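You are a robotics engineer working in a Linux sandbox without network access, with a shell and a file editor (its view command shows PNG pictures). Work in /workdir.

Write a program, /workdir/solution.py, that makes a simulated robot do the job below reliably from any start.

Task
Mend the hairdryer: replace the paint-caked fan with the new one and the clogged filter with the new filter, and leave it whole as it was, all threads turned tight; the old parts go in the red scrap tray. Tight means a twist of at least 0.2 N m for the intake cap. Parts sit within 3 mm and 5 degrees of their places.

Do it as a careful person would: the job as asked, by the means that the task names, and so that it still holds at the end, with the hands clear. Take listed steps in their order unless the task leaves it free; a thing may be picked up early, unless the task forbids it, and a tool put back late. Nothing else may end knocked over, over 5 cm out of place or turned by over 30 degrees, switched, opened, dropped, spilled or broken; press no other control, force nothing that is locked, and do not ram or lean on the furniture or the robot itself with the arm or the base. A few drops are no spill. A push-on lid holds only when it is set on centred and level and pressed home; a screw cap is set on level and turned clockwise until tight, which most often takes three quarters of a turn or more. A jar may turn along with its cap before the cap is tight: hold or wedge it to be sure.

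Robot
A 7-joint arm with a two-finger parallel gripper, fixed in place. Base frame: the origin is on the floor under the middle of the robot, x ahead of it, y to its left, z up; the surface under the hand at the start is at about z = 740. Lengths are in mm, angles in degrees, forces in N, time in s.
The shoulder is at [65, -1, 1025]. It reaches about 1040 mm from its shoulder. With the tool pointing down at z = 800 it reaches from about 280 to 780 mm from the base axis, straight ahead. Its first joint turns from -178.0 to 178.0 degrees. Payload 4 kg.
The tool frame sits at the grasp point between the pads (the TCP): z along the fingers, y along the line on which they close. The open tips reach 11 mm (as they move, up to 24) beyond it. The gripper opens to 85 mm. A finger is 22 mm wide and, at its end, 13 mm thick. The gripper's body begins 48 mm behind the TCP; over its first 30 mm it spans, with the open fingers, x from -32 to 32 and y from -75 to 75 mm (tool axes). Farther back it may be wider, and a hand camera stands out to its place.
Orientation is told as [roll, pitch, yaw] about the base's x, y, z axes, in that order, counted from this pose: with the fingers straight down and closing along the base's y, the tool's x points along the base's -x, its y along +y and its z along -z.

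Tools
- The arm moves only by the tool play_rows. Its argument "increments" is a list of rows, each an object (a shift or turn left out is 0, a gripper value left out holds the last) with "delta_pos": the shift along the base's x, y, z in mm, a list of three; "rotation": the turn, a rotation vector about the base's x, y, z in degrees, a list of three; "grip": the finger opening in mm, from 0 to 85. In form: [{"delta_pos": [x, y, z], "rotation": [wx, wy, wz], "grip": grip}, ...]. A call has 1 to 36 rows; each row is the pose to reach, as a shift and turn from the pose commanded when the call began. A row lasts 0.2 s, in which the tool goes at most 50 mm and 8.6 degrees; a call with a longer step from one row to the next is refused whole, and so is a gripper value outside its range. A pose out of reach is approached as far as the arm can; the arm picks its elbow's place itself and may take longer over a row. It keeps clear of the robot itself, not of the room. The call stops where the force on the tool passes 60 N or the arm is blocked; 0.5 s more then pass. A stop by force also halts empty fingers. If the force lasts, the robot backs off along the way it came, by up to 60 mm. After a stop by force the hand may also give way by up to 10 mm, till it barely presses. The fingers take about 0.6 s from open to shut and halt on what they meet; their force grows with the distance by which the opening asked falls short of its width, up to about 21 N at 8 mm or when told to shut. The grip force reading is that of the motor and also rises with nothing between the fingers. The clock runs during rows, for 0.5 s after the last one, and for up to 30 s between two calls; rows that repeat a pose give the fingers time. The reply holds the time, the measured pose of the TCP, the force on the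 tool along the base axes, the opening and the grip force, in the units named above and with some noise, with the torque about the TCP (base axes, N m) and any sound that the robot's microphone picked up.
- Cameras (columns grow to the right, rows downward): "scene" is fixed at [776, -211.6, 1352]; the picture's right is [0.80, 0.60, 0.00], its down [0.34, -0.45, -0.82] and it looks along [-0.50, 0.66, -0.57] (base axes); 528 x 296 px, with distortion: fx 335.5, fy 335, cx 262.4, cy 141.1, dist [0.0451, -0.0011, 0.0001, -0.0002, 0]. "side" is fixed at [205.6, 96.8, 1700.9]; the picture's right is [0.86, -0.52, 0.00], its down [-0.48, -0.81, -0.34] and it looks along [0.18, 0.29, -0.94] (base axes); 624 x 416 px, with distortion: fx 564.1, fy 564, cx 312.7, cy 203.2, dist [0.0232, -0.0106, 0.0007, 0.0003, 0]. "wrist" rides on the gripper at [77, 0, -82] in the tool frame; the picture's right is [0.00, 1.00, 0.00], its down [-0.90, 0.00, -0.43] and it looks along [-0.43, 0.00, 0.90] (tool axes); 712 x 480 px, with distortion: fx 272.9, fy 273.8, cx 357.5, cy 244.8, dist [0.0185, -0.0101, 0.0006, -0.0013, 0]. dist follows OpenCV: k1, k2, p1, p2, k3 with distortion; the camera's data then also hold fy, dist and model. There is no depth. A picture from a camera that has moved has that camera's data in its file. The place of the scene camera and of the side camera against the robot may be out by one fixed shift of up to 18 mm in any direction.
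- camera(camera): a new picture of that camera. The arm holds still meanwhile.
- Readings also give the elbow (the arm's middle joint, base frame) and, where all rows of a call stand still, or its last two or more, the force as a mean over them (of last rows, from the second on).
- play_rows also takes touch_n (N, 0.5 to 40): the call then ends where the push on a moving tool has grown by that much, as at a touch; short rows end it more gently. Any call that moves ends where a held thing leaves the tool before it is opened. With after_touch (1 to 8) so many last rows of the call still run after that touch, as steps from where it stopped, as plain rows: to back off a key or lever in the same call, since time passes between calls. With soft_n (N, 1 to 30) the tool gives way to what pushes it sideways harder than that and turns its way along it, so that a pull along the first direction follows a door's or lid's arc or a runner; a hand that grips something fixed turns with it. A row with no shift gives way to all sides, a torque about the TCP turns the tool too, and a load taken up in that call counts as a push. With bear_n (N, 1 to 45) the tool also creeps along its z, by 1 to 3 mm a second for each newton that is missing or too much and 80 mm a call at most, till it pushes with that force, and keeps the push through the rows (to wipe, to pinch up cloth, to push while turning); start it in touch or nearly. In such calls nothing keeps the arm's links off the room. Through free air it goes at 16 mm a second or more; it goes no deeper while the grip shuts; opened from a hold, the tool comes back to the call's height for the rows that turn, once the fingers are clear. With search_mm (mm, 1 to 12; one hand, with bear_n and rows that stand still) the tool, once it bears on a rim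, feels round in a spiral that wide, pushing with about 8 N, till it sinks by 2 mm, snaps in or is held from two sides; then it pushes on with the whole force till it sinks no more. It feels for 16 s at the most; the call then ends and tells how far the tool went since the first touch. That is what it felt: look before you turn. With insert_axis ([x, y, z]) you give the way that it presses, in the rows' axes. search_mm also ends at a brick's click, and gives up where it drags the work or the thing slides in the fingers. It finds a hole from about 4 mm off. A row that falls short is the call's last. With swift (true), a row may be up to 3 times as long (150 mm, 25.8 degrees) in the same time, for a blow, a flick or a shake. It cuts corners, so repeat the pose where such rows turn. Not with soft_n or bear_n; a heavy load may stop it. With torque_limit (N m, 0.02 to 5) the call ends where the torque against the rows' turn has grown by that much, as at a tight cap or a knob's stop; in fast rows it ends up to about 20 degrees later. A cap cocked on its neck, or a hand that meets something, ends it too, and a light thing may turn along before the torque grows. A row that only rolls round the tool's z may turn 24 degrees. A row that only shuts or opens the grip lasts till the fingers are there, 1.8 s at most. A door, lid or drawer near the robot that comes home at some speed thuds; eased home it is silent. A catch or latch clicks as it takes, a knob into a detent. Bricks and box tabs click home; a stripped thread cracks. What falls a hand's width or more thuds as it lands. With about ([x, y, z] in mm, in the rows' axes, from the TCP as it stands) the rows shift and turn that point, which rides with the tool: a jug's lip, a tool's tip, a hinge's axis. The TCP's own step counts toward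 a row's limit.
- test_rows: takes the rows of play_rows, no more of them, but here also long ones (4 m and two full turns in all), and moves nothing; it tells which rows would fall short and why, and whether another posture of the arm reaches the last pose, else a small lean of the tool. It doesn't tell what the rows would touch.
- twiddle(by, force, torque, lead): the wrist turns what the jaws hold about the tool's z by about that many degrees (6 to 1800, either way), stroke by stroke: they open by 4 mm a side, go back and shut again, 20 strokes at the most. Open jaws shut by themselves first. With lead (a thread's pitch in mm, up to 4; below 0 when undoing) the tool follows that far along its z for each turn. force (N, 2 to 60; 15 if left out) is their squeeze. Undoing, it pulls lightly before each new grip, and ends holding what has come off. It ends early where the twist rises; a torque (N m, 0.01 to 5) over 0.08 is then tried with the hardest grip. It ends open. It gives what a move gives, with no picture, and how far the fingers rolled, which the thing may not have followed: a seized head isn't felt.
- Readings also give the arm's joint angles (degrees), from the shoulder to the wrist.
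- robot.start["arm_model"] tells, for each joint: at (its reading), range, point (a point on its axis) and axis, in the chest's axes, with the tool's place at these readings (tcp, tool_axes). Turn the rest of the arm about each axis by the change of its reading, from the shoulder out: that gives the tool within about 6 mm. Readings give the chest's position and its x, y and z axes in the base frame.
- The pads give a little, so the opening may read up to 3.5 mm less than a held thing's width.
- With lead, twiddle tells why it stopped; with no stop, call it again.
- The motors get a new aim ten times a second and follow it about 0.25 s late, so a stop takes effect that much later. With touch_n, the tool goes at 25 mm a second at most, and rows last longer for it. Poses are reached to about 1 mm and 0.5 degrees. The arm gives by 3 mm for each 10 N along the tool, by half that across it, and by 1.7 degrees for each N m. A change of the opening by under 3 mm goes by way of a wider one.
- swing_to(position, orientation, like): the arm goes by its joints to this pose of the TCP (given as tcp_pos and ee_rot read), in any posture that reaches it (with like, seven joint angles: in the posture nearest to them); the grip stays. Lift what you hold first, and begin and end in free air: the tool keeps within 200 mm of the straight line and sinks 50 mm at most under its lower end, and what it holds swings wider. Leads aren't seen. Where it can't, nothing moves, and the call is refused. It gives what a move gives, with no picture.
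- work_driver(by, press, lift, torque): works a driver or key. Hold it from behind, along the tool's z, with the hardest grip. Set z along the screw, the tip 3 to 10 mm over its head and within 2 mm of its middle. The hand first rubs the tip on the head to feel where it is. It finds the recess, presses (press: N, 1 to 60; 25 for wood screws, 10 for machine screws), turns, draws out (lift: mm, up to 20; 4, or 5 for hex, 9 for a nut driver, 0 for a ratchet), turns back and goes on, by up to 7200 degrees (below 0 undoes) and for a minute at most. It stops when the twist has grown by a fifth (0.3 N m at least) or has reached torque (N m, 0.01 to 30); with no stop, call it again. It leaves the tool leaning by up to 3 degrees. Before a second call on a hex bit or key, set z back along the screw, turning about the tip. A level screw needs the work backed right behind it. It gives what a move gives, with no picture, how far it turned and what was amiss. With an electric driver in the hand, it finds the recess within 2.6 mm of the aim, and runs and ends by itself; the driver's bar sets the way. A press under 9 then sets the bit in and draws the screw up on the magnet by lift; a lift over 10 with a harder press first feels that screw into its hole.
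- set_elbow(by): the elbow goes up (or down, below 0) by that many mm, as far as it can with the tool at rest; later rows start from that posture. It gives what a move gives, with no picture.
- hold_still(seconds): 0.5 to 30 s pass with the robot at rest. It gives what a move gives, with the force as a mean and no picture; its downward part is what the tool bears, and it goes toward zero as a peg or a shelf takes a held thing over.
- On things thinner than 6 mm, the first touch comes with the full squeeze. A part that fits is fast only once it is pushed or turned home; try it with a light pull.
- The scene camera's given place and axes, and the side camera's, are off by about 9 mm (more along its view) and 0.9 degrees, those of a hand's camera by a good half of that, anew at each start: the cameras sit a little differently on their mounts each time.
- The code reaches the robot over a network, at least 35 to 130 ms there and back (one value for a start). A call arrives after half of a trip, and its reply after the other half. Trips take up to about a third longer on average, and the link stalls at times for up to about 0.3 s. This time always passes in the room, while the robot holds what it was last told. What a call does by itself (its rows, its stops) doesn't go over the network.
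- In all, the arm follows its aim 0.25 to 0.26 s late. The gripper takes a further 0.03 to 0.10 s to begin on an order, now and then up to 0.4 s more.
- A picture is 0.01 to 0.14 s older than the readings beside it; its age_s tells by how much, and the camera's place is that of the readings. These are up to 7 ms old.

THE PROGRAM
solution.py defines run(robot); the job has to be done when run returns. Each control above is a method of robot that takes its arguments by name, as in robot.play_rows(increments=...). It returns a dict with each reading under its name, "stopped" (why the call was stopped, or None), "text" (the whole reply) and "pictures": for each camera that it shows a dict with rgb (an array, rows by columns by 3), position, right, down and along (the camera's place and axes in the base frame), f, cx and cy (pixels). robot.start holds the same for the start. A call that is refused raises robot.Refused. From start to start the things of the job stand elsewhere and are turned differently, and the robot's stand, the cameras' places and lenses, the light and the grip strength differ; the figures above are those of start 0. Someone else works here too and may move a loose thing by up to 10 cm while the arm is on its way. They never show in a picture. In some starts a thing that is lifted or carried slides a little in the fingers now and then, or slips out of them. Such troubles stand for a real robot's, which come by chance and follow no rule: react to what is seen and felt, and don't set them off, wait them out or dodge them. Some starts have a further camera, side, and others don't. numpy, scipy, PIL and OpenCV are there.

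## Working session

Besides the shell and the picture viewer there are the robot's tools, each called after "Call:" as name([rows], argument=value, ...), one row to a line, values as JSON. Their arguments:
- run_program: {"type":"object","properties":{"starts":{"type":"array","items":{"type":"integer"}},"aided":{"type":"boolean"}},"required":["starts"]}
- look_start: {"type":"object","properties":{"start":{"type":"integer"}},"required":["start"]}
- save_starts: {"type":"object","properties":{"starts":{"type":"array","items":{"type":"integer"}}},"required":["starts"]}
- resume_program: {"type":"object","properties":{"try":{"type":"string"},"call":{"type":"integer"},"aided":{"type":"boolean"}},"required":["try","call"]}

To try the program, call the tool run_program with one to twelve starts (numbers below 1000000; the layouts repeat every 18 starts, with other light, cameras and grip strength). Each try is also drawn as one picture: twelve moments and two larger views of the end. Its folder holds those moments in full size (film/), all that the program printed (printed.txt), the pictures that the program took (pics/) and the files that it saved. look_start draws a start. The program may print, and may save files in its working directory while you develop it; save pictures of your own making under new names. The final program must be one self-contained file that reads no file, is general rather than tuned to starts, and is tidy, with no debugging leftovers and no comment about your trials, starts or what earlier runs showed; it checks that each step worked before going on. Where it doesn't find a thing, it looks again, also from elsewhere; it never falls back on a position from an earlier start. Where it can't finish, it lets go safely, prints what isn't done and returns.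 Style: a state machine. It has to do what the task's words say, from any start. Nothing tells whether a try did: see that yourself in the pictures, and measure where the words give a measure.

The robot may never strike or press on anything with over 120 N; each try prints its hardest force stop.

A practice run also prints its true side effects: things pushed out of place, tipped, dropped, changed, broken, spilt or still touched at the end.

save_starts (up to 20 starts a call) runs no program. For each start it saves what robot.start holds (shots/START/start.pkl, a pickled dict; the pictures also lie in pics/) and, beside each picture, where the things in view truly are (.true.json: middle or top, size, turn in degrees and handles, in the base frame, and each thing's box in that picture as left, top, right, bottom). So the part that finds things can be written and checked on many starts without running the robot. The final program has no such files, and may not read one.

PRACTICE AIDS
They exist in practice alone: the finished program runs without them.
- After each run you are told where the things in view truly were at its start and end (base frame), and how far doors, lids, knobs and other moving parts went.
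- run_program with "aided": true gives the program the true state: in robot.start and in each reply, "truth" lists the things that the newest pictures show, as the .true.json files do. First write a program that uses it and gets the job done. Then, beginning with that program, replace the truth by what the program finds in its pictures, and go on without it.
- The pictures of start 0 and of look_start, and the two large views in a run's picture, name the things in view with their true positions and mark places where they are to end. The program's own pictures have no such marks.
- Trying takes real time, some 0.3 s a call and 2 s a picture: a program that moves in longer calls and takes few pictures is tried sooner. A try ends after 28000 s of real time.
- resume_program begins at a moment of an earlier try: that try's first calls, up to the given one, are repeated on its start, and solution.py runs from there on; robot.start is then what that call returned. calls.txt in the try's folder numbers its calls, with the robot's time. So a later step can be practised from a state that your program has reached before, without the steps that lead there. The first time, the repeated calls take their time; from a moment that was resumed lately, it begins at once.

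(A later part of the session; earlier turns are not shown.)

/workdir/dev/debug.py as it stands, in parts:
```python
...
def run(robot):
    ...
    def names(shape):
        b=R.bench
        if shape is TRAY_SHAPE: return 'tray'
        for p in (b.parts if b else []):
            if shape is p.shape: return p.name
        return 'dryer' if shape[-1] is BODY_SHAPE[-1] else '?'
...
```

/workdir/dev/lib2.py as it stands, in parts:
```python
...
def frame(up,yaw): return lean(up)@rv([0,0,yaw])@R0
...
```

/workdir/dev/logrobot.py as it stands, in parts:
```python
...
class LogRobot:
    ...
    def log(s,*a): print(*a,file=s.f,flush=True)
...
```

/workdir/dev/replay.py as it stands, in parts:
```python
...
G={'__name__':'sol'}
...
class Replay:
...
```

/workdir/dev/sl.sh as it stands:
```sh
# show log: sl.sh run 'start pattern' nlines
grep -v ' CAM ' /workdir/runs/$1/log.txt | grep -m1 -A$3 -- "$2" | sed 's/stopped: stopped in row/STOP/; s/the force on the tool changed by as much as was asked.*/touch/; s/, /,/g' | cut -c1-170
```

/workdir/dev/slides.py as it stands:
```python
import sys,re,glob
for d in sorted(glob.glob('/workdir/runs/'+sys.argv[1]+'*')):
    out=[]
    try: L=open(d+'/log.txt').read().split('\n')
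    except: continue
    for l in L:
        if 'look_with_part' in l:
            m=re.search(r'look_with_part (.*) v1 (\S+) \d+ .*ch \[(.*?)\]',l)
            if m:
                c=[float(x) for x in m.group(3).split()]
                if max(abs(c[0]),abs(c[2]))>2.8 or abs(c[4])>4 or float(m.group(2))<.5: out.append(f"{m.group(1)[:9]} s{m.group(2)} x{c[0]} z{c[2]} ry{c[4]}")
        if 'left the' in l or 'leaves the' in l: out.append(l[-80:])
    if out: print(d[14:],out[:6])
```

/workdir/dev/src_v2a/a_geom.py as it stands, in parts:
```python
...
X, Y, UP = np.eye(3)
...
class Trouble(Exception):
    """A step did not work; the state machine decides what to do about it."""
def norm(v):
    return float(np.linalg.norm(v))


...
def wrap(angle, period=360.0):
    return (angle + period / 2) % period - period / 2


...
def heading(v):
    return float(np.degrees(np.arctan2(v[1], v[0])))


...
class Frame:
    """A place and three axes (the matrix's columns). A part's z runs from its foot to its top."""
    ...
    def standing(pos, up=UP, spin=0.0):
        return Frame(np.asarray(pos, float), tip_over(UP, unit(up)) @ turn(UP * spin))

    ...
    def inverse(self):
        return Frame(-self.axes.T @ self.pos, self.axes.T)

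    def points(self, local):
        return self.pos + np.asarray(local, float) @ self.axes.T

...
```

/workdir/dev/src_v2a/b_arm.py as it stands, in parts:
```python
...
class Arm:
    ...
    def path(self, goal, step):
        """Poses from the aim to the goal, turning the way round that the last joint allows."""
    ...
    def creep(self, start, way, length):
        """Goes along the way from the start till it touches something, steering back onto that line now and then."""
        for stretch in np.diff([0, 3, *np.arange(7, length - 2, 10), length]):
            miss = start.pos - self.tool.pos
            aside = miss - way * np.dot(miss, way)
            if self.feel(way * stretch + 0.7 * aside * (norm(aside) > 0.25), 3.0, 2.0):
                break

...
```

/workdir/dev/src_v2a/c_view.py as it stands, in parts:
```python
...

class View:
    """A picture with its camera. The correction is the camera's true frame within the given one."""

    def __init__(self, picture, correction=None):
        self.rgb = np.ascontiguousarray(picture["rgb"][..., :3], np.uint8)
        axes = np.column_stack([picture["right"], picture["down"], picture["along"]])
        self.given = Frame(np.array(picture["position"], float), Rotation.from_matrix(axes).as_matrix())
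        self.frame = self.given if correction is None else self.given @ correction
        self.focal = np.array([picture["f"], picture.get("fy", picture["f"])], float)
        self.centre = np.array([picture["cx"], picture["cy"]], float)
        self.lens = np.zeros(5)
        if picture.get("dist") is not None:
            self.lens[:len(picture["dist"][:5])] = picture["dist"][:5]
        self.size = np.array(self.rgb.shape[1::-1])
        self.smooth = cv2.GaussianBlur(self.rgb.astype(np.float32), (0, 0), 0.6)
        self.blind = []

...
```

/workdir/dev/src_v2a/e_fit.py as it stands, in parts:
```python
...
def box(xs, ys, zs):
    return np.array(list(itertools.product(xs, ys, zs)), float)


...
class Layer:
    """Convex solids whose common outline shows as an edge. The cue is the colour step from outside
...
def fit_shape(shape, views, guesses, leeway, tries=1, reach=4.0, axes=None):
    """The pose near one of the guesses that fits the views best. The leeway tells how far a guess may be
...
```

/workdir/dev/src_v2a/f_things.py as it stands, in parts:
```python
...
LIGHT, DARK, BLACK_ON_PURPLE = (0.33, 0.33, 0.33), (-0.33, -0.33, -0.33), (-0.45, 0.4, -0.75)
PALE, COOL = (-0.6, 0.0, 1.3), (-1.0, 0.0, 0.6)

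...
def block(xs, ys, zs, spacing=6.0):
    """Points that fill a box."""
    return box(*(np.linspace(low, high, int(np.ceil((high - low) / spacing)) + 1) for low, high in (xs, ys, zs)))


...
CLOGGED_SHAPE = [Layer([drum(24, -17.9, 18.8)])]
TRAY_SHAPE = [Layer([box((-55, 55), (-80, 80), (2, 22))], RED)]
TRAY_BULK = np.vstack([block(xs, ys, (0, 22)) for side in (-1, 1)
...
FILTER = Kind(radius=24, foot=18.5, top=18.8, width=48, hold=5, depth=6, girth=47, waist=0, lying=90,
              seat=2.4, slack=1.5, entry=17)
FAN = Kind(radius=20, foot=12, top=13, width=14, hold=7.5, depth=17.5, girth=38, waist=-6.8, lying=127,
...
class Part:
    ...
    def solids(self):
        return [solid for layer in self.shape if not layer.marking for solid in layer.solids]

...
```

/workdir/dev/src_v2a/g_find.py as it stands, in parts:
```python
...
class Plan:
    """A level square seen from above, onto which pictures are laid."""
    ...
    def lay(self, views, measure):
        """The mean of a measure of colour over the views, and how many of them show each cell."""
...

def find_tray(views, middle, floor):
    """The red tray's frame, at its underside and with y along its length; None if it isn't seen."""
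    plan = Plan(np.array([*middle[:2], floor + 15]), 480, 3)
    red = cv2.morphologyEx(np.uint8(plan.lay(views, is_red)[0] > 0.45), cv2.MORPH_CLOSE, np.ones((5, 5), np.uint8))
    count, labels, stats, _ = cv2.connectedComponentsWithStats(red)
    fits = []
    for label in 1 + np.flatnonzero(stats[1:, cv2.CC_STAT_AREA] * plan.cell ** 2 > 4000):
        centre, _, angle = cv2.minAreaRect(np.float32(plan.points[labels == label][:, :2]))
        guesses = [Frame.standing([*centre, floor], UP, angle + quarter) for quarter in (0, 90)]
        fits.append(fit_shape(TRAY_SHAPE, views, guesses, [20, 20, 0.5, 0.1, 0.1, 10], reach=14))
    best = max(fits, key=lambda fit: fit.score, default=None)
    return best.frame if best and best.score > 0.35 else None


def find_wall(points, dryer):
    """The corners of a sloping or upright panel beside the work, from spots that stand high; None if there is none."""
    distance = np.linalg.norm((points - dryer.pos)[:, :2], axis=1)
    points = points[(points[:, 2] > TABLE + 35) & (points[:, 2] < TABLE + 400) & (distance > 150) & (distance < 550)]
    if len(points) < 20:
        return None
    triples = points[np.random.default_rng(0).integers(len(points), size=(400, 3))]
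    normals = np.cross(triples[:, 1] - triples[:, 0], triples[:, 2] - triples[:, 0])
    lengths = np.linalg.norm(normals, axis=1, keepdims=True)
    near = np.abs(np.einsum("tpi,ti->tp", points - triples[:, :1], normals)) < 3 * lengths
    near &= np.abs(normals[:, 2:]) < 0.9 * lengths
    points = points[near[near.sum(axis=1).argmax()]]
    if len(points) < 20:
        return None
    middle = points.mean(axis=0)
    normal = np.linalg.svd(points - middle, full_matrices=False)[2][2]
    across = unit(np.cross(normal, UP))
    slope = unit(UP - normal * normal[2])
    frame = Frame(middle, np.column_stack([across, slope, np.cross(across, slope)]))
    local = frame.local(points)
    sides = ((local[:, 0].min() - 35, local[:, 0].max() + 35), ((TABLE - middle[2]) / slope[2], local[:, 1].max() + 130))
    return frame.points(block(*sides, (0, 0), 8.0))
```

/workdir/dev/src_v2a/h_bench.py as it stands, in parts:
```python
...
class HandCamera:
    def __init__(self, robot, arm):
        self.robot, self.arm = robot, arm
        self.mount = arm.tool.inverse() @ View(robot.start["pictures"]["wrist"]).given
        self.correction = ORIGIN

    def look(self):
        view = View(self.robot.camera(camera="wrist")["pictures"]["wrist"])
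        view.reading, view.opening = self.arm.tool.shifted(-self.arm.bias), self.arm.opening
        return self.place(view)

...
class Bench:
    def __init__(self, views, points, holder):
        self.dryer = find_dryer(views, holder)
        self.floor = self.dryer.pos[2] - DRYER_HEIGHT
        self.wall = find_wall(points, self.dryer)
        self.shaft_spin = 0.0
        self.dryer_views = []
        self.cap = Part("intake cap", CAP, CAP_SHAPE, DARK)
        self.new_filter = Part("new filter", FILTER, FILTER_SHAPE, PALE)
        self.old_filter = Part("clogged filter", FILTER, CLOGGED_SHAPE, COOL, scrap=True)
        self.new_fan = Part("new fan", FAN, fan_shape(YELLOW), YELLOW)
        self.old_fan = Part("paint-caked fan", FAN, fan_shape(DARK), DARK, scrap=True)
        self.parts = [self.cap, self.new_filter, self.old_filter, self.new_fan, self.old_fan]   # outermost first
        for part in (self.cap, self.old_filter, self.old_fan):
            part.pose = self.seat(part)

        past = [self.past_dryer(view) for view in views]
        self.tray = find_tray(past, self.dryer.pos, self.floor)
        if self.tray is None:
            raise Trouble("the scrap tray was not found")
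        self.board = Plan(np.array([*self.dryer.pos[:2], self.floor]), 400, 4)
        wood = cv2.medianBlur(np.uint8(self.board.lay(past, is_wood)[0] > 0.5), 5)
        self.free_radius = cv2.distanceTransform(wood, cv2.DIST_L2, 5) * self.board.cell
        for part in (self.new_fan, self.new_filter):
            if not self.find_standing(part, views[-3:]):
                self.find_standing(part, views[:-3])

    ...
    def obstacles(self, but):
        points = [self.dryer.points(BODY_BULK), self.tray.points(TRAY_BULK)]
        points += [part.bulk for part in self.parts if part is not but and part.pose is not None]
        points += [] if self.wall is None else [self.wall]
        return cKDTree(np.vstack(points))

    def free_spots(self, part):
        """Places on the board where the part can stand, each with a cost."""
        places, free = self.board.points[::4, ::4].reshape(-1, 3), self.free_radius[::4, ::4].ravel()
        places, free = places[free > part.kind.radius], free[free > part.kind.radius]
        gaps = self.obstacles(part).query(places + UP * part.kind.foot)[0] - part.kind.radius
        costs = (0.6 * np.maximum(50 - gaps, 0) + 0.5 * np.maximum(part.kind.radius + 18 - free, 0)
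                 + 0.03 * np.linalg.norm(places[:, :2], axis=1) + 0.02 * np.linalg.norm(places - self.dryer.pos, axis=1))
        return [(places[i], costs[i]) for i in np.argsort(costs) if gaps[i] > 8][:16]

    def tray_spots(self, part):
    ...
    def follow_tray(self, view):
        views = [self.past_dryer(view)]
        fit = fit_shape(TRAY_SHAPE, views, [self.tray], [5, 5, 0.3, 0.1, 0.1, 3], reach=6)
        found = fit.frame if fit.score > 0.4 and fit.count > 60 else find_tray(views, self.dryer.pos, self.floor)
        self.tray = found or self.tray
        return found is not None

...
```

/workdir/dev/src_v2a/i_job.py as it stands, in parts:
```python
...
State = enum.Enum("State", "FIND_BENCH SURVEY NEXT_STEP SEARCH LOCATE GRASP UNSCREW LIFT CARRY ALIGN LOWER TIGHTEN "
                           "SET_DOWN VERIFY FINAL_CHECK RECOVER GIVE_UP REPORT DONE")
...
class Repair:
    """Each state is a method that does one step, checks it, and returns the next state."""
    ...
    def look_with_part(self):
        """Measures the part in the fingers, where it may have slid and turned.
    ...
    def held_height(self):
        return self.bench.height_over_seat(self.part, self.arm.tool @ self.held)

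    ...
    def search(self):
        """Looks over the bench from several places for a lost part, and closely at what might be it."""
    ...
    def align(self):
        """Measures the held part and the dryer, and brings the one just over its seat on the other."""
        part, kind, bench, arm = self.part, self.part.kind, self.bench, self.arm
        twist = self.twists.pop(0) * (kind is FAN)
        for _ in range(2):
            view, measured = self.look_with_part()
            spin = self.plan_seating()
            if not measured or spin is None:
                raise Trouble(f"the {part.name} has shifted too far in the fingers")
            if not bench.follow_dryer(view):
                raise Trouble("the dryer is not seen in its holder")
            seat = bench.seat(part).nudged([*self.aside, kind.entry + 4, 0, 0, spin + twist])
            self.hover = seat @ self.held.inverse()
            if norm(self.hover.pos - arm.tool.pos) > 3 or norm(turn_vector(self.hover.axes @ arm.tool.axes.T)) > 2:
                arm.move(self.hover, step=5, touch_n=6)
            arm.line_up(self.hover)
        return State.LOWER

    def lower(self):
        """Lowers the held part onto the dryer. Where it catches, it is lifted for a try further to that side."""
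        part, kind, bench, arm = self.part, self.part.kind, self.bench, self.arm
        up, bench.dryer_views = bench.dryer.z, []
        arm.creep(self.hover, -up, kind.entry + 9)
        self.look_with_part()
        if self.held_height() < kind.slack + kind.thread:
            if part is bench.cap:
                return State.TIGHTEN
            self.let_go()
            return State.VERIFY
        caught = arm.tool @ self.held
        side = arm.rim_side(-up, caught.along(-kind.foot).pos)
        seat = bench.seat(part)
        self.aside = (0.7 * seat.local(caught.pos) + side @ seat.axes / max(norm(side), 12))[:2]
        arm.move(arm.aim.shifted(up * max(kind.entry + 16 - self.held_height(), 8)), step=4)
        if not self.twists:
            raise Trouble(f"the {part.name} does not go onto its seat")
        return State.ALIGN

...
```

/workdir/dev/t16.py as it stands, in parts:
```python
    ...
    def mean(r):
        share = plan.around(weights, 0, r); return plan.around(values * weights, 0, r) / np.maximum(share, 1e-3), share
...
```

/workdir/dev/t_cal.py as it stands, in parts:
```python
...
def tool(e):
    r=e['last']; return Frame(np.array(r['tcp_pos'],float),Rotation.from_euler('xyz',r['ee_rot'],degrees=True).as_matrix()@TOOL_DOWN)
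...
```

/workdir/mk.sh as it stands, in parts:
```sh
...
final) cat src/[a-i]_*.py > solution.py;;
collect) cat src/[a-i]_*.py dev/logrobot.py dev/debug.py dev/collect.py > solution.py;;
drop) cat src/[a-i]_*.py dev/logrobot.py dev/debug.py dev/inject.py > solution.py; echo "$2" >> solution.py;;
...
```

View /workdir/pics/z.png

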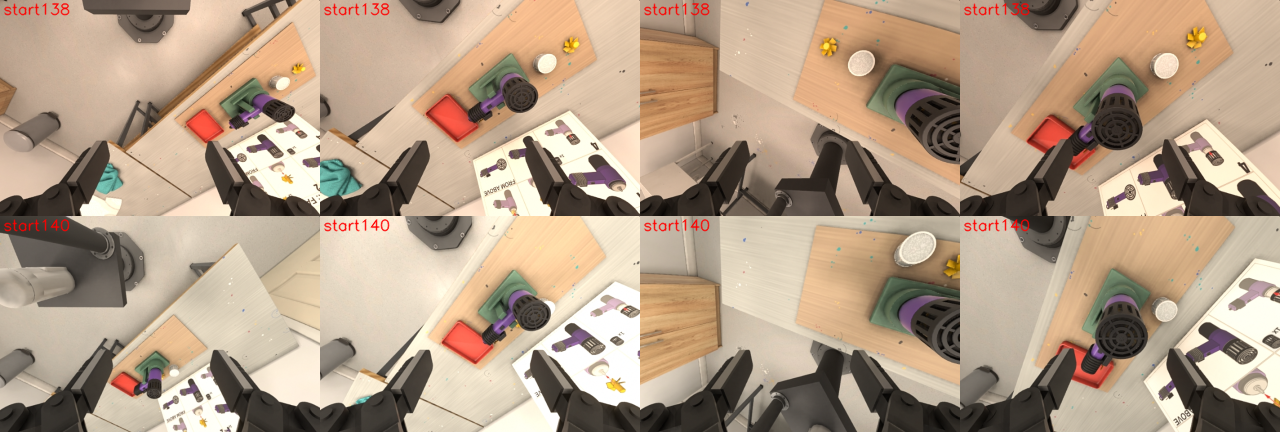

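```bash
cd /workdir/dev; OMP_NUM_THREADS=1 python bias.py 023; python slides.py 023; cd ..;  grep -v ' CAM ' runs/023_start137/log.txt | grep -A100 -m1 '== CARRY new filter' | grep 'fit\|height\|side\|==' | cut -c1-175 | head -70
```

```text
new filter 15 mean [-0.2  -0.2   0.25 -0.59 -0.84  2.05] std [0.43 0.62 0.37 0.74 0.7  1.52]
intake cap 10 mean [ 0.16 -0.12 -0.28 -0.36 -0.08  2.09] std [0.34 0.42 0.32 0.71 0.82 0.21]
023_start103 [' row 8: the held thing left the tool; the commanded pose is now the measured one', "ow 8: the held thing left the tool; the commanded pose is now the measured one')"]
023_start139 ['intake ca s0.49 x1.2 z2.9 ry-0.4']
023_start140 ['intake ca s0.29 x-3.6 z0.6 ry2.2', 'intake ca s0.43 x-0.4 z-3.8 ry-4.0', 'intake ca s0.32 x3.1 z-2.6 ry-0.8', 'intake ca s0.63 x0.8 z-2.9 ry2.1']
023_start144 ['clogged f s0.70 x-0.4 z3.3 ry-0.2']
023_start145 ['paint-cak s0.93 x-0.4 z6.2 ry-0.2', 'intake ca s0.13 x0.5 z1.8 ry0.1', 'intake ca s0.33 x-4.7 z-4.0 ry14.3', 'intake ca s0.51 x-0.8 z5.7 ry-16.3']
== CARRY new filter call 119 cpu 26
== ALIGN new filter call 121 cpu 26
    fit look_with_part new filter v1 0.80 330 [450.  488.5 989.2] tilt 2.2/-45 ch [ 0.1  0.3 -0.1  0.   0.2  0. ] TRUE [449.0, 487.0, 989.0] 2
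    fit follow_dryer dryer v1 0.87 157 [451.1 489.3 901.1] tilt 1.8/-42 ch [-0.7  0.2  0.  -0.   0.  -0. ] 
    fit follow_dryer dryer v2 0.74 396 [451.3 489.  901.1] tilt 1.9/-41 ch [ 0.4 -0.1  0.  -0.   0.  -0. ] 
    fit look_with_part new filter v1 0.83 330 [452.5 488.5 924.5] tilt 1.6/-42 ch [ 0.  0. -0.  0.  0.  0.] TRUE [451.0, 487.0, 925.0] 1
    fit follow_dryer dryer v1 0.92 156 [451.6 489.  901. ] tilt 1.8/-40 ch [ 0.2  0.2 -0.  -0.  -0.  -0. ] 
    fit follow_dryer dryer v3 0.78 551 [451.5 489.  901.1] tilt 1.8/-39 ch [-0.1 -0.1  0.  -0.  -0.  -0. ] 
== LOWER new filter call 125 cpu 27
    fit look_with_part new filter v1 0.85 330 [451.4 489.4 905.3] tilt 1.6/-38 ch [-0.  -0.   0.   0.1 -0.  -0. ] TRUE [451.0, 488.0, 906.0] 1
    height 1.7 off [-0.4  0.2]
    side [ -2.5 -20.9  -0.4] [ 13.  -16.5]
    height 1.7 off [-0.5  0.3]
== ALIGN new filter call 132 cpu 27
    fit look_with_part new filter v1 0.83 330 [450.9 489.1 933.4] tilt 1.7/-43 ch [ 0.  0. -0.  0.  0. -0.] TRUE [450.0, 488.0, 934.0] 1
    fit follow_dryer dryer v1 0.92 157 [451.4 488.7 901.1] tilt 1.9/-40 ch [ 0.2 -0.3  0.   0.   0.  -0. ] 
    fit follow_dryer dryer v1 0.92 157 [451.4 488.7 901.1] tilt 1.9/-41 ch [ 0. -0.  0.  0.  0. -0.] 
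    fit look_with_part new filter v1 0.84 330 [451.8 486.6 924.3] tilt 2.0/-53 ch [-0.  0.  0. -0.  0. -0.] TRUE [451.0, 485.0, 925.0] 2
    fit follow_dryer dryer v1 0.92 161 [451.4 488.7 901.1] tilt 1.8/-41 ch [-0.   0.1 -0.   0.  -0.  -0. ] 
    fit follow_dryer dryer v2 0.92 318 [451.4 488.7 901.1] tilt 1.8/-41 ch [-0.  -0.   0.   0.  -0.  -0.1] 
== LOWER new filter call 143 cpu 28
    fit look_with_part new filter v1 0.86 330 [451.5 488.2 905.5] tilt 1.8/-46 ch [-0. -0.  0.  0. -0.  0.] TRUE [451.0, 487.0, 906.0] 2
    height 1.9 off [ 0.4 -0.4]
    side [-9.4  9.8  0.4] [-13.6   0.1]
    height -0.6 off [ 0.1 -0.1]
== ALIGN new filter call 150 cpu 29
    fit look_with_part new filter v1 0.84 330 [452.1 488.  934.8] tilt 1.9/-47 ch [ 0.  0. -0. -0.  0.  0.] TRUE [451.0, 487.0, 935.0] 2
    fit follow_dryer dryer v1 0.91 164 [450.6 488.5 901.1] tilt 1.8/-43 ch [-0.5 -0.7 -0.   0.  -0.  -0. ] 
    fit follow_dryer dryer v1 0.91 164 [450.5 488.5 901.1] tilt 1.8/-44 ch [-0. -0. -0.  0. -0. -0.] 
    fit look_with_part new filter v1 0.83 330 [450.4 488.2 924.6] tilt 1.8/-47 ch [-0.  0.  0. -0. -0.  0.] TRUE [449.0, 487.0, 925.0] 2
    fit follow_dryer dryer v1 0.90 150 [450.7 488.3 901.1] tilt 1.8/-46 ch [ 0.3  0.   0.   0.1  0.  -0. ] 
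    fit follow_dryer dryer v2 0.89 313 [450.6 488.4 901.1] tilt 1.8/-48 ch [-0.2 -0.1  0.   0.1 -0.  -0.1] 
== LOWER new filter call 161 cpu 29
    fit look_with_part new filter v1 0.85 330 [451.2 489.  905. ] tilt 1.5/-52 ch [-0. -0.  0.  0.  0.  0.] TRUE [450.0, 488.0, 905.0] 1
    height 1.7 off [-0.3  0.6]
    side [-3.3  9.2  0.3] [-8.9  4.1]
    height -0.7 off [-1.   0.4]
== ALIGN new filter call 168 cpu 30
    fit look_with_part new filter v1 0.84 330 [449.9 487.6 935.9] tilt 1.5/-52 ch [ 0.  0. -0. -0.  0.  0.] TRUE [449.0, 487.0, 936.0] 1
    fit follow_dryer dryer v1 0.92 161 [450.8 488.3 901.1] tilt 1.8/-48 ch [ 0.2  0.   0.   0.   0.  -0. ] 
    fit follow_dryer dryer v1 0.92 161 [450.8 488.2 901.1] tilt 1.8/-48 ch [ 0.  0.  0.  0.  0. -0.] 
    fit look_with_part new filter v1 0.83 328 [451.2 489.  924.1] tilt 1.8/-61 ch [-0.  0.  0. -0. -0.  0.] TRUE [450.0, 488.0, 925.0] 2
    fit follow_dryer dryer v1 0.91 140 [450.8 488.3 901.1] tilt 1.8/-48 ch [-0.   0.1 -0.  -0.  -0.  -0.1] 
    fit follow_dryer dryer v2 0.91 300 [450.8 488.3 901.1] tilt 1.8/-48 ch [ 0.  -0.   0.  -0.  -0.  -0.1] 
== LOWER new filter call 178 cpu 30
    fit look_with_part new filter v1 0.86 330 [451.3 490.4 905.5] tilt 1.8/-43 ch [ 0. -0. -0.  0.  0.  0.] TRUE [450.0, 489.0, 906.0] 2
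    height 1.9 off [-1.4  1.6]
    side [  3.1 -17.2  -0.5] [14.5 -9.8]
```

```bash
cd /workdir/dev; cat > heights.py <<'E'
import re,glob,sys,collections
import numpy as np
D=collections.defaultdict(list)
for d in sorted(sum([glob.glob(f'/workdir/runs/{p}*') for p in sys.argv[1:]],[])):
    try: L=open(d+'/log.txt').read().split('\n')
    except: continue
    st=''
    for i,l in enumerate(L):
        if l.startswith('=='): st=l.split()[1]; part=' '.join(l.split()[2:4])
        m=re.search(r'fit look_with_part .* TRUE \[(.*?)\]',l)
        if m and st in('LOWER','FIT_IN') and 'height' in L[i+1]:
            z=float(m.group(1).split(',')[2])
            if z<912 or part=='intake cap': D[part,z].append(float(L[i+1].split()[1]))
for k in sorted(D): print(k,sorted(D[k]))
E
python heights.py 018 019 020 021 023; cd ..; grep -v ' CAM ' runs/023_start145/log.txt | grep -A50 -m1 '== LOCATE intake cap call 1[0-9][0-9]' | sed 's/stopped: stopped in row/STOP/; s/the force on the tool changed by as much as was asked.*/touch/; s/, /,/g' | cut -c1-175 | head -60
```

```text
('intake cap', 905.0) [4.1, 4.2, 4.2, 4.3, 4.4, 4.4, 4.5, 4.5, 4.6, 4.6, 4.7, 4.7, 5.0]
('intake cap', 906.0) [4.3, 4.3, 4.3, 4.4, 4.4, 4.5, 4.5, 4.6, 4.7, 4.8, 4.9, 5.1, 5.3, 5.3]
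('intake cap', 908.0) [6.8, 6.8, 6.9, 7.0, 7.1, 7.1, 7.2, 7.3]
('intake cap', 909.0) [7.7, 7.7, 7.8]
('intake cap', 945.0) [43.7, 44.1, 44.2, 44.3, 44.6]
('intake cap', 946.0) [44.2, 44.3, 44.3, 44.3, 44.4, 44.4, 44.5, 44.5, 44.5, 44.6, 44.6, 44.7, 44.7, 44.7, 44.8]
('new fan', 904.0) [-0.9, -0.6, -0.6, -0.5, -0.5, -0.4, -0.4, -0.3, -0.2, -0.1, -0.1, -0.1, 0.0, 0.0, -0.0, 0.1, 0.2, 0.2, 0.2, 0.2, 0.3, 0.3, 0.3, 0.4, 0.4, 0.4, 0.4, 0.4, 0.5, 0.5, 0.5, 0.7, 0.7, 0.8, 1.0, 1.2, 1.3]
('new filter', 903.0) [-0.8, -0.6, -0.6, -0.6, -0.6, -0.5, -0.5, -0.4, -0.4, -0.4, -0.3, -0.3, -0.3, -0.2, -0.2, -0.2, -0.2, -0.2, -0.1, -0.1, -0.1, -0.1, -0.1, -0.0, -0.0, -0.0, 0.0, 0.0, 0.1, 0.1, 0.1, 0.2]
('new filter', 904.0) [-0.4, 1.3]
('new filter', 905.0) [1.6, 1.7, 1.7, 1.7, 1.8, 1.8, 1.9, 2.1]
('new filter', 906.0) [1.7, 1.9, 1.9, 1.9, 2.0, 2.2, 2.3, 2.3, 2.6, 2.7, 2.8, 3.0]
('new filter', 907.0) [3.4]
== LOCATE intake cap call 127 cpu 25
128 play [5] t=245.5 p=[373.2,617.9,967.6] r=[3.3,-2.3,5.5] F=[-0.1,-0.1,-0.3] w=80.3 j4=25.5 j7=118.7 
    fit follow intake cap v1 0.82 339 [372.7 617.4 771. ] tilt 0.2/-7 ch [-0.3 -0.2  0.4 -0.2  0.3  0. ] TRUE [373.0,619.0,770.0] 0
== GRASP intake cap call 129 cpu 26
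130 play [1] t=246.6 p=[373.1,618.2,968.0] r=[3.4,-2.3,5.5] F=[0.0,-0.4,-0.1] w=80.3 j4=25.6 j7=118.7 
131 play [5] t=248.3 p=[371.8,618.2,822.0] r=[0.0,0.1,5.5] F=[0.8,0.0,-0.3] w=80.3 j4=35.2 j7=117.2 
    fit follow intake cap v1 0.78 655 [372.9 617.  770.4] tilt 0.2/169 ch [ 0.4 -0.2 -0.6  0.2 -0.4  0. ] TRUE [373.0,619.0,770.0] 0
    fit follow intake cap v2 0.77 991 [372.9 617.1 770.4] tilt 0.2/133 ch [ 0.   0.1 -0.1 -0.1  0.  -0. ] TRUE [373.0,619.0,770.0] 0
133 play [1] t=250.4 p=[372.3,617.9,811.8] r=[0.1,0.0,5.5] F=[0.2,0.2,-0.2] w=80.3 j4=36.1 j7=117.0 
134 play {'n': 8,'touch_n': 5} t=252.6 p=[372.5,618.4,773.7] r=[0.1,0.1,5.5] F=[-0.7,0.5,0.7] w=80.3 j4=37.9 j7=116.7 
    fit follow intake cap v1 0.75 866 [373.1 617.5 770.1] tilt 0.0/75 ch [-0.2  0.5 -0.2 -0.   0.2 -0. ] TRUE [373.0,619.0,770.0] 0
136 play [1] t=254.4 p=[372.2,618.3,773.4] r=[-0.2,0.0,5.4] F=[0.13,-0.23,0.06] w=58.1 j4=37.4 j7=116.6 
== LIFT intake cap call 136 cpu 28
137 play [3] t=255.6 p=[371.6,618.9,803.7] r=[-0.2,0.0,5.5] F=[1.1,0.0,-0.2] w=58.1 j4=35.7 j7=116.9 
== CARRY intake cap call 137 cpu 28
138 play [8] t=257.8 p=[372.2,618.0,997.7] r=[6.5,-4.4,5.2] F=[0.2,0.4,-1.6] w=58.1 j4=31.4 j7=117.5 
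139 play [5] t=259.3 p=[483.7,523.1,998.1] r=[4.8,0.0,-14.5] F=[0.5,-0.1,0.0] w=58.1 j4=31.1 j7=111.1 
== ALIGN intake cap call 139 cpu 28
    fit look_with_part intake cap v1 0.13 773 [484.1 522.6 993.5] tilt 4.0/-106 ch [0.5 0.4 1.8 0.9 0.1 0. ] TRUE [485.0,525.0,966.0] 4
    fit look_with_part intake cap v1 0.33 98 [488.8 520.5 999.2] tilt 14.9/-32 ch [-4.7 -0.  -4.   0.4 14.3  0. ] TRUE [485.0,525.0,966.0] 4
    fit look_with_part intake cap v1 0.51 697 [485.8 524.  965.6] tilt 5.5/-64 ch [ -0.8  -0.2   5.7   0.7 -16.3  -0. ] TRUE [485.0,525.0,966.0] 4
!!  Trouble('the intake cap has shifted too far in the fingers')
== RECOVER intake cap call 140 cpu 32
141 hold {'seconds': 1.0} t=265.8 p=[483.8,522.5,998.9] r=[4.8,-0.2,-14.5] F=[-0.12,-0.08,-0.17] w=58.1 j4=31.2 j7=111.1 
== SET_DOWN intake cap call 141 cpu 32
142 play [5] t=267.4 p=[354.4,601.8,997.2] r=[0.3,-4.3,5.1] F=[1.3,0.1,-1.3] w=58.1 j4=27.2 j7=116.2 
    fit look_with_part intake cap v1 0.51 703 [358.  600.8 965. ] tilt 1.3/176 ch [ 0.3 -0.  -0.1  0.  -0.8 -0. ] TRUE [357.0,602.0,966.0] 4
    fit look_with_part intake cap v1 0.75 716 [357.  600.7 965.7] tilt 4.4/-172 ch [ 1.3 -0.  -0.9 -0.4 -3.9 -0. ] TRUE [357.0,602.0,966.0] 4
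144 play [7] t=271.5 p=[356.8,603.6,846.9] r=[0.2,-0.1,5.1] F=[-0.3,0.4,0.3] w=58.1 j4=43.0 j7=115.5 
145 play {'n': 7,'touch_n': 3} t=273.4 p=[357.5,603.1,810.8] r=[0.1,-0.1,5.1] F=[-0.1,1.0,1.1] w=58.1 j4=45.4 j7=115.1 
146 play {'n': 13,'touch_n': 2.5} t=275.6 p=[357.9,603.1,802.1] r=[0.2,-0.1,5.1] F=[0.4,-0.5,-0.3] w=58.1 j4=45.9 j7=115.0 stopped in row 8: touch
147 play [1] t=276.5 p=[358.0,603.0,802.0] r=[0.2,-0.1,5.1] F=[-0.07,0.15,0.34] w=68.1 j4=45.9 j7=115.1 
148 play [4] t=277.9 p=[358.3,603.4,847.4] r=[0.2,-0.1,5.2] F=[-0.2,-0.3,0.0] w=68.1 j4=42.7 j7=115.6 
== VERIFY intake cap call 148 cpu 35
    fit follow intake cap v1 0.82 565 [358.  601.7 770.6] tilt 0.1/-114 ch [-0.2 -0.3  0.5 -0.2  0.2 -0. ] TRUE [358.0,603.0,770.0] 0
== NEXT_STEP intake cap call 149 cpu 35
== LOCATE new filter call 149 cpu 35
150 play [5] t=280.6 p=[357.1,603.0,966.8] r=[1.7,-1.1,5.0] F=[-0.4,-0.1,-0.7] w=68.1 j4=31.4 j7=116.8 
151 play [5] t=282.1 p=[486.3,522.6,968.0] r=[3.0,1.2,-15.1] F=[-0.5,-0.1,0.2] w=70.1 j4=30.7 j7=111.1 
    fit follow_dryer dryer v1 0.79 456 [485.5 520.9 900.7] tilt 1.9/-58 ch [ 0.4 -0.3 -0.  -0.   0.1  0.2] 
    fit follow_dryer dryer v2 0.68 996 [485.5 521.1 900.7] tilt 2.0/-59 ch [-0.2  0.2 -0.1  0.   0.1 -0.1] 
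    fit fit_on_seat new fan v1 0.00 102 [485.6 521.1 903. ] tilt 1.9/-59 ch [-0.  -0.  -0.  -0.  -0.  -0.1] TRUE [486.0,522.0,904.0] 2
    fit fit_on_seat new filter v1 0.83 307 [485.6 520.8 902.9] tilt 2.3/-47 ch [ 0.2 -0.2 -0.2 -0.4  0.4 -0. ] TRUE [485.0,522.0,903.0] 2
== NEXT_STEP new filter call 152 cpu 36
== LOCATE intake cap call 152 cpu 36
153 play [5] t=284.8 p=[358.5,603.2,967.8] r=[0.0,-0.1,-10.3] F=[0.5,-0.2,0.5] w=80.1 j4=24.0 j7=103.0 
    fit follow intake cap v1 0.87 335 [358.1 601.8 771. ] tilt 0.1/23 ch [ 0.   0.2  0.4 -0.2  0.   0. ] TRUE [358.0,603.0,770.0] 0
== GRASP intake cap call 154 cpu 36
155 play [1] t=286.1 p=[358.8,602.9,967.2] r=[1.9,-0.9,-10.3] F=[0.1,0.4,-0.1] w=80.1 j4=31.1 j7=102.1 
156 play [5] t=287.7 p=[359.6,603.0,822.0] r=[0.1,-0.3,-10.2] F=[0.8,0.2,1.0] w=80.1 j4=44.4 j7=100.3 
    fit follow intake cap v1 0.74 660 [358.  601.7 770.6] tilt 0.2/-166 ch [ 0.  -0.1 -0.4  0.2 -0.1  0. ] TRUE [358.0,603.0,770.0] 0
```

```bash
cd /workdir; python - <<'E'
import re
def sub(f,a,b,n=1):
    s=open(f).read(); assert s.count(a)>=1,(f,a); open(f,'w').write(s.replace(a,b) if n==0 else s.replace(a,b,n))
sub('src/c_view.py','''class View:
    """A picture with its camera. The correction is the camera's true frame within the given one."""

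    def __init__(self, picture, correction=None):
''','''def grey_gains(rgb):
    """Gains that take a camera's colour cast out, from a picture of a room that is mostly grey."""
    pixels = cv2.blur(rgb, (5, 5)).reshape(-1, 3).astype(np.float32)
    pixels = pixels[(pixels.min(axis=1) > 30) & (pixels.max(axis=1) < 250)]
    return np.median(pixels.mean(axis=1, keepdims=True) / pixels, axis=0) if len(pixels) else np.ones(3, np.float32)


class View:
    """A picture with its camera. Without gains for its colours, it finds its own."""

    def __init__(self, picture, gains=None):
''')
sub('src/c_view.py','''        self.given = Frame(np.array(picture["position"], float), Rotation.from_matrix(axes).as_matrix())
        self.frame = self.given if correction is None else self.given @ correction
''','''        self.frame = self.given = Frame(np.array(picture["position"], float), Rotation.from_matrix(axes).as_matrix())
''')
sub('src/c_view.py','''        self.smooth = cv2.GaussianBlur(self.rgb.astype(np.float32), (0, 0), 0.6)
''','''        self.gains = grey_gains(self.rgb) if gains is None else gains
        self.smooth = cv2.GaussianBlur(self.rgb * self.gains, (0, 0), 0.6)
''')
sub('src/g_find.py','''        self.mount = arm.tool.inverse() @ View(robot.start["pictures"]["wrist"]).given
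''','''        first = View(robot.start["pictures"]["wrist"])
        self.mount, self.gains = arm.tool.inverse() @ first.given, first.gains
''')
sub('src/g_find.py','View(self.robot.camera(camera="wrist")["pictures"]["wrist"])','View(self.robot.camera(camera="wrist")["pictures"]["wrist"], self.gains)')
s=open('src/g_find.py').read()
a=s.index('def find_tray'); b=s.index('def find_wall')
s=s[:a]+'''def find_slab(views, shape, has_colour, middle, floor):
    """The frame of the tray or the board, at the floor's height and with y along its length; None if it isn't seen."""
    corners = shape[0].solids[0]
    plan = Plan(np.array([*middle[:2], floor + 0.7 * corners[:, 2].max()]), 480, 3)
    patches = cv2.morphologyEx(np.uint8(plan.lay(views, has_colour)[0] > 0.45), cv2.MORPH_CLOSE, np.ones((5, 5), np.uint8))
    _, labels, stats, _ = cv2.connectedComponentsWithStats(patches)
    fits = []
    for label in 1 + np.flatnonzero(stats[1:, cv2.CC_STAT_AREA] * plan.cell ** 2 > 0.22 * np.prod(np.ptp(corners, axis=0)[:2])):
        centre, _, angle = cv2.minAreaRect(np.float32(plan.points[labels == label][:, :2]))
        guesses = [Frame.standing([*centre, floor], UP, angle + quarter) for quarter in (0, 90)]
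        fits.append(fit_shape(shape, views, guesses, [20, 20, 0.5, 0.1, 0.1, 10], tries=5, reach=14))
    best = max(fits, key=lambda fit: fit.score, default=None)
    return best.frame if best and best.score > 0.35 else None


'''+s[b:]
open('src/g_find.py','w').write(s)
sub('src/h_bench.py','''        self.tray = find_tray(past, self.dryer.pos, self.floor)
        if self.tray is None:
            raise Trouble("the scrap tray was not found")
        self.board = Plan(np.array([*self.dryer.pos[:2], self.floor]), 400, 4)
        wood = cv2.medianBlur(np.uint8(self.board.lay(past, is_wood)[0] > 0.5), 5)
        self.free_radius = cv2.distanceTransform(wood, cv2.DIST_L2, 5) * self.board.cell
''','''        self.tray = find_slab(past, TRAY_SHAPE, is_red, self.dryer.pos, self.floor)
        self.board = find_slab(past, BOARD_SHAPE, is_wood, self.dryer.pos, self.floor)
        if self.tray is None or self.board is None:
            raise Trouble("the scrap tray or the repair board was not found")
''')
sub('src/h_bench.py','find_tray(views, self.dryer.pos, self.floor)','find_slab(views, TRAY_SHAPE, is_red, self.dryer.pos, self.floor)')
sub('src/h_bench.py','''        places, free = self.board.points[::4, ::4].reshape(-1, 3), self.free_radius[::4, ::4].ravel()
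        places, free = places[free > part.kind.radius], free[free > part.kind.radius]
        gaps = self.obstacles(part).query(places + UP * part.kind.foot)[0] - part.kind.radius
        costs = (0.6 * np.maximum(50 - gaps, 0) + 0.5 * np.maximum(part.kind.radius + 18 - free, 0)
                 + 0.03 * np.linalg.norm(places[:, :2], axis=1) + 0.02 * np.linalg.norm(places - self.dryer.pos, axis=1))
        return [(places[i], costs[i]) for i in np.argsort(costs) if gaps[i] > 8][:16]
''','''        room = BOARD_HALF - part.kind.radius
        local = block((-room[0], room[0]), (-room[1], room[1]), (0, 0), 16.0)
        places, margins = self.board.points(local), np.min(room - np.abs(local[:, :2]), axis=1)
        gaps = self.obstacles(part).query(places + UP * part.kind.foot)[0] - part.kind.radius
        costs = (0.6 * np.maximum(50 - gaps, 0) + 0.5 * np.maximum(18 - margins, 0)
                 + 0.03 * np.linalg.norm(places[:, :2], axis=1) + 0.02 * np.linalg.norm(places - self.dryer.pos, axis=1))
        return [(places[i], costs[i]) for i in np.argsort(costs) if gaps[i] > 8][:16]
''')
sub('src/f_things.py','''TRAY_SHAPE = ''','''BOARD_HALF = np.array([125.0, 270.0])
BOARD_SHAPE = [Layer([box(*np.outer(BOARD_HALF, (-1, 1)), (-3, 0))], WARM)]
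TRAY_SHAPE = ''')
sub('src/f_things.py','PALE, COOL = (-0.6, 0.0, 1.3), (-1.0, 0.0, 0.6)','PALE, COOL, WARM = (-0.6, 0.0, 1.3), (-1.0, 0.0, 0.6), (1.0, 0.0, -1.0)')
sub('src/f_things.py','seat=2.4, slack=1.5','seat=2.4, slack=1.1')
sub('src/i_job.py','''        """Lowers the held part onto the dryer. Where it catches, it is lifted for a try further to that side."""
        part, kind, bench, arm = self.part, self.part.kind, self.bench, self.arm
        up, bench.dryer_views = bench.dryer.z, []
        arm.creep(self.hover, -up, kind.entry + 9)
        self.look_with_part()
        if self.held_height() < kind.slack + kind.thread:
''','''        """Lowers the held part onto the dryer. Where it catches and a light push doesn't take it on,
        it is lifted for a try further to the side on which it caught."""
        part, kind, bench, arm = self.part, self.part.kind, self.bench, self.arm
        up, bench.dryer_views = bench.dryer.z, []
        arm.creep(self.hover, -up, max(self.held_height(), 0) + 5)
        self.look_with_part()
        height = self.held_height()
        if height < kind.slack + kind.thread:
''')
sub('src/i_job.py','''        seat = bench.seat(part)
        self.aside =''','''        if self.held_height() < height - 1.5:
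            return State.LOWER
        seat = bench.seat(part)
        self.aside =''')
sub('dev/debug.py',"        if shape is TRAY_SHAPE: return 'tray'\n","        if shape is TRAY_SHAPE: return 'tray'\n        if shape is BOARD_SHAPE: return 'repair board'\n")
E
cd dev; cat > t33.py <<'E'
from replay import *
fs=G['fit_shape']
def rec(shape,views,*a,**k):
    f=fs(shape,views,*a,**k)
    if shape is BOARD_SHAPE or shape is TRAY_SHAPE: print('  ','board' if shape is BOARD_SHAPE else 'tray','%.2f'%f.score,f.count,f.frame.pos,'%.1f'%wrap(heading(f.frame.axes[:,1]),180),f.change[[0,1,5]],end='')
    return f
G['fit_shape']=rec
for d in sorted(glob.glob('/workdir/runs/023*')):
    run=os.path.basename(d); print(run,end='')
    rob=Replay(run,13); R=Repair(rob); R.next_step=lambda:State.DONE
    try: R.run()
    except Stop: pass
    b=R.bench; print(' true',rob.truth['repair board']['centre'] if 'repair board' in rob.truth else None,[p.pose is not None for p in b.parts] if b else None,R.camera.gains)
E
OMP_NUM_THREADS=1 python t33.py; grep -h -A4 '== VERIFY new filter' ../runs/02[0-3]*/log.txt | grep 'fit_on_seat new filter' | sed 's/.*ch//' | awk '{print}' | tr -d '[]' | awk '{printf "%s ",$3}'
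```

```text
023_start103Traceback (most recent call last):
  File "<stdin>", line 28, in <module>
  File "<stdin>", line 3, in sub
AssertionError: ('src/g_find.py', '        self.mount = arm.tool.inverse() @ View(robot.start["pictures"]["wrist"]).given\n')
Traceback (most recent call last):
  File "/workdir/dev/t33.py", line 11, in <module>
    try: R.run()
         ~~~~~^^
  File "sol", line 1161, in run
  File "sol", line 1296, in survey
  File "sol", line 865, in __init__
  File "sol", line 782, in find_dryer
  File "/workdir/dev/t33.py", line 5, in rec
    if shape is BOARD_SHAPE or shape is TRAY_SHAPE: print('  ','board' if shape is BOARD_SHAPE else 'tray','%.2f'%f.score,f.count,f.frame.pos,'%.1f'%wrap(heading(f.frame.axes[:,1]),180),f.change[[0,1,5]],end='')
                ^^^^^^^^^^^
NameError: name 'BOARD_SHAPE' is not defined. Did you mean: 'BODY_SHAPE'?
```

```bash
cd /workdir; cat > dev/ed.py <<'E'
def sub(f,a,b,n=1):
    f='/workdir/'+f; s=open(f).read(); assert s.count(a)>=1,(f,a); open(f,'w').write(s.replace(a,b) if n==0 else s.replace(a,b,n))
def between(f,a,b,new):
    f='/workdir/'+f; s=open(f).read(); i=s.index(a); j=s.index(b,i); open(f,'w').write(s[:i]+new+s[j:])
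E
cd dev; python - <<'E'
from ed import *
sub('src/h_bench.py','''        self.mount = arm.tool.inverse() @ View(robot.start["pictures"]["wrist"]).given
''','''        first = View(robot.start["pictures"]["wrist"])
        self.mount, self.gains = arm.tool.inverse() @ first.given, first.gains
''')
sub('src/h_bench.py','View(self.robot.camera(camera="wrist")["pictures"]["wrist"])','View(self.robot.camera(camera="wrist")["pictures"]["wrist"], self.gains)')
between('src/g_find.py','def find_tray','def find_wall','''def find_slab(views, shape, has_colour, middle, floor):
    """The frame of the tray or the board, at the floor's height and with y along its length; None if it isn't seen."""
    corners = shape[0].solids[0]
    plan = Plan(np.array([*middle[:2], floor + 0.7 * corners[:, 2].max()]), 480, 3)
    patches = cv2.morphologyEx(np.uint8(plan.lay(views, has_colour)[0] > 0.45), cv2.MORPH_CLOSE, np.ones((5, 5), np.uint8))
    _, labels, stats, _ = cv2.connectedComponentsWithStats(patches)
    fits = []
    for label in 1 + np.flatnonzero(stats[1:, cv2.CC_STAT_AREA] * plan.cell ** 2 > 0.22 * np.prod(np.ptp(corners, axis=0)[:2])):
        centre, _, angle = cv2.minAreaRect(np.float32(plan.points[labels == label][:, :2]))
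        guesses = [Frame.standing([*centre, floor], UP, angle + quarter) for quarter in (0, 90)]
        fits.append(fit_shape(shape, views, guesses, [20, 20, 0.5, 0.1, 0.1, 10], tries=5, reach=14))
    best = max(fits, key=lambda fit: fit.score, default=None)
    return best.frame if best and best.score > 0.35 else None


''')
sub('src/h_bench.py','''        self.tray = find_tray(past, self.dryer.pos, self.floor)
        if self.tray is None:
            raise Trouble("the scrap tray was not found")
        self.board = Plan(np.array([*self.dryer.pos[:2], self.floor]), 400, 4)
        wood = cv2.medianBlur(np.uint8(self.board.lay(past, is_wood)[0] > 0.5), 5)
        self.free_radius = cv2.distanceTransform(wood, cv2.DIST_L2, 5) * self.board.cell
''','''        self.tray = find_slab(past, TRAY_SHAPE, is_red, self.dryer.pos, self.floor)
        self.board = find_slab(past, BOARD_SHAPE, is_wood, self.dryer.pos, self.floor)
        if self.tray is None or self.board is None:
            raise Trouble("the scrap tray or the repair board was not found")
''')
sub('src/h_bench.py','find_tray(views, self.dryer.pos, self.floor)','find_slab(views, TRAY_SHAPE, is_red, self.dryer.pos, self.floor)')
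sub('src/h_bench.py','''        places, free = self.board.points[::4, ::4].reshape(-1, 3), self.free_radius[::4, ::4].ravel()
        places, free = places[free > part.kind.radius], free[free > part.kind.radius]
        gaps = self.obstacles(part).query(places + UP * part.kind.foot)[0] - part.kind.radius
        costs = (0.6 * np.maximum(50 - gaps, 0) + 0.5 * np.maximum(part.kind.radius + 18 - free, 0)
''','''        room = BOARD_HALF - part.kind.radius
        local = block((-room[0], room[0]), (-room[1], room[1]), (0, 0), 16.0)
        places, margins = self.board.points(local), np.min(room - np.abs(local[:, :2]), axis=1)
        gaps = self.obstacles(part).query(places + UP * part.kind.foot)[0] - part.kind.radius
        costs = (0.6 * np.maximum(50 - gaps, 0) + 0.5 * np.maximum(18 - margins, 0)
''')
sub('src/f_things.py','''TRAY_SHAPE = ''','''BOARD_HALF = np.array([125.0, 270.0])
BOARD_SHAPE = [Layer([box(*np.outer(BOARD_HALF, (-1, 1)), (-3, 0))], WARM)]
TRAY_SHAPE = ''')
sub('src/f_things.py','PALE, COOL = (-0.6, 0.0, 1.3), (-1.0, 0.0, 0.6)','PALE, COOL, WARM = (-0.6, 0.0, 1.3), (-1.0, 0.0, 0.6), (1.0, 0.0, -1.0)')
sub('src/f_things.py','seat=2.4, slack=1.5','seat=2.4, slack=1.1')
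sub('src/i_job.py','''        """Lowers the held part onto the dryer. Where it catches, it is lifted for a try further to that side."""
        part, kind, bench, arm = self.part, self.part.kind, self.bench, self.arm
        up, bench.dryer_views = bench.dryer.z, []
        arm.creep(self.hover, -up, kind.entry + 9)
        self.look_with_part()
        if self.held_height() < kind.slack + kind.thread:
''','''        """Lowers the held part onto the dryer. Where it catches and a light push doesn't take it on,
        it is lifted for a try further to the side on which it caught."""
        part, kind, bench, arm = self.part, self.part.kind, self.bench, self.arm
        up, bench.dryer_views = bench.dryer.z, []
        arm.creep(self.hover, -up, max(self.held_height(), 0) + 5)
        self.look_with_part()
        height = self.held_height()
        if height < kind.slack + kind.thread:
''')
sub('src/i_job.py','''        seat = bench.seat(part)
        self.aside =''','''        if self.held_height() < height - 1.5:
            return State.LOWER
        seat = bench.seat(part)
        self.aside =''')
sub('dev/debug.py',"        if shape is TRAY_SHAPE: return 'tray'\n","        if shape is TRAY_SHAPE: return 'tray'\n        if shape is BOARD_SHAPE: return 'repair board'\n")
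E
OMP_NUM_THREADS=1 python t33.py; grep -h -A5 '== VERIFY new filter' ../runs/02[0-3]*/log.txt | grep 'fit_on_seat new filter' | sed 's/.*ch//' | tr -d '[]' | awk '{printf "%s ",$3}'
```

```text
023_start103   tray 0.64 411 [675.85 260.14 746.32] 45.1 [-2.56  0.41  0.12]   board 0.89 2109 [542.01 394.28 745.4 ] -45.0 [  7.23 -15.67   0.01] true [543.0, 395.0, 743.0] [True, True, True, True, True] [0.97 0.98 1.05]
023_start105   tray 0.58 440 [607.15 259.11 745.07] 46.0 [-3.06  0.19  1.05]   board 0.84 2143 [471.4  394.69 745.38] -45.0 [ 8.17 -0.    0.02] true [472.0, 395.0, 743.0] [True, True, True, True, True] [1.   0.99 1.01]
023_start136   tray 0.58 415 [606.07 189.22 743.58] 45.7 [-1.03  0.53  0.69]   board 0.80 2055 [471.5  324.18 743.04] -45.0 [7.16 3.94 0.02] true [472.0, 324.0, 743.0] [True, True, True, True, True] [0.98 1.   1.02]
023_start137   tray 0.56 422 [607.1  331.83 746.26] 45.2 [-1.83  1.28  0.18]   board 0.78 2173 [473.2  465.98 745.07] -45.1 [  7.39 -11.68  -0.07] true [472.0, 465.0, 743.0] [True, True, True, True, True] [0.97 0.99 1.04]
023_start138   tray 0.68 520 [605.57 330.28 745.66] 45.0 [-2.8   0.33 -0.02]   board 0.90 2451 [471.71 464.43 744.97] -45.0 [ 7.29  3.22 -0.03] true [472.0, 465.0, 743.0] [True, True, True, True, True] [0.88 1.01 1.15]
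023_start139   tray 0.63 416 [678.82 259.85 746.58] 45.0 [-4.21  0.92  0.02]   board 0.83 2199 [544.83 393.99 744.98] -45.0 [ 7.68 -5.53  0.05] true [543.0, 395.0, 743.0] [True, True, True, True, True] [1.04 1.   0.97]
023_start140   tray 0.66 506 [606.27 189.4  744.41] 45.2 [-4.36  0.55  0.15]   board 0.83 2197 [471.22 324.57 745.17] -45.0 [ 6.96  3.21 -0.02] true [472.0, 324.0, 743.0] [True, True, True, True, True] [0.93 0.99 1.1 ]
023_start141   tray 0.64 422 [606.25 258.68 745.95] 45.4 [-2.75  1.4   0.37]   board 0.84 2198 [471.66 393.13 745.11] -44.9 [6.99 3.99 0.07] true [472.0, 395.0, 743.0] [True, True, True, True, True] [1.01 0.99 1.  ]
023_start142   tray 0.59 440 [608.79 400.92 745.96] 45.6 [-1.43  0.54  0.63]   board 0.88 2167 [473.9  536.32 745.16] -45.1 [ 7.24 -2.29 -0.07] true [472.0, 536.0, 743.0] [True, True, True, True, True] [1.02 0.99 0.99]
023_start143   tray 0.55 512 [500.39 365.43 745.54] 45.2 [-3.85  0.57  0.22]   board 0.84 2184 [366.31 499.62 744.65] -45.0 [0.33 4.08 2.52] true [366.0, 501.0, 743.0] [True, True, True, True, True] [0.98 1.   1.03]
023_start144   tray 0.61 444 [536.82 189.3  744.21] 45.9 [-6.17  1.08  0.88]   board 0.82 2153 [400.88 325.12 745.01] -45.0 [3.39 2.58 1.54] true [402.0, 324.0, 743.0] [True, False, True, True, True] [1.01 0.99 1.  ]
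023_start145   tray 0.61 458 [643.22 363.75 744.88] 45.6 [-3.7   1.22  0.58]   board 0.85 2317 [507.92 499.17 745.18] -45.0 [7.35 1.05 0.03] true [508.0, 501.0, 743.0] [True, True, True, True, True] [0.99 0.99 1.03]
-0.3 -0. 0. -0.3 -0.3 0.2 -0.3 -0.2 0.1 -0.1 -0.2 -0.6 -0.1 -0.2 -0.2 -0.1 -0.1 
```

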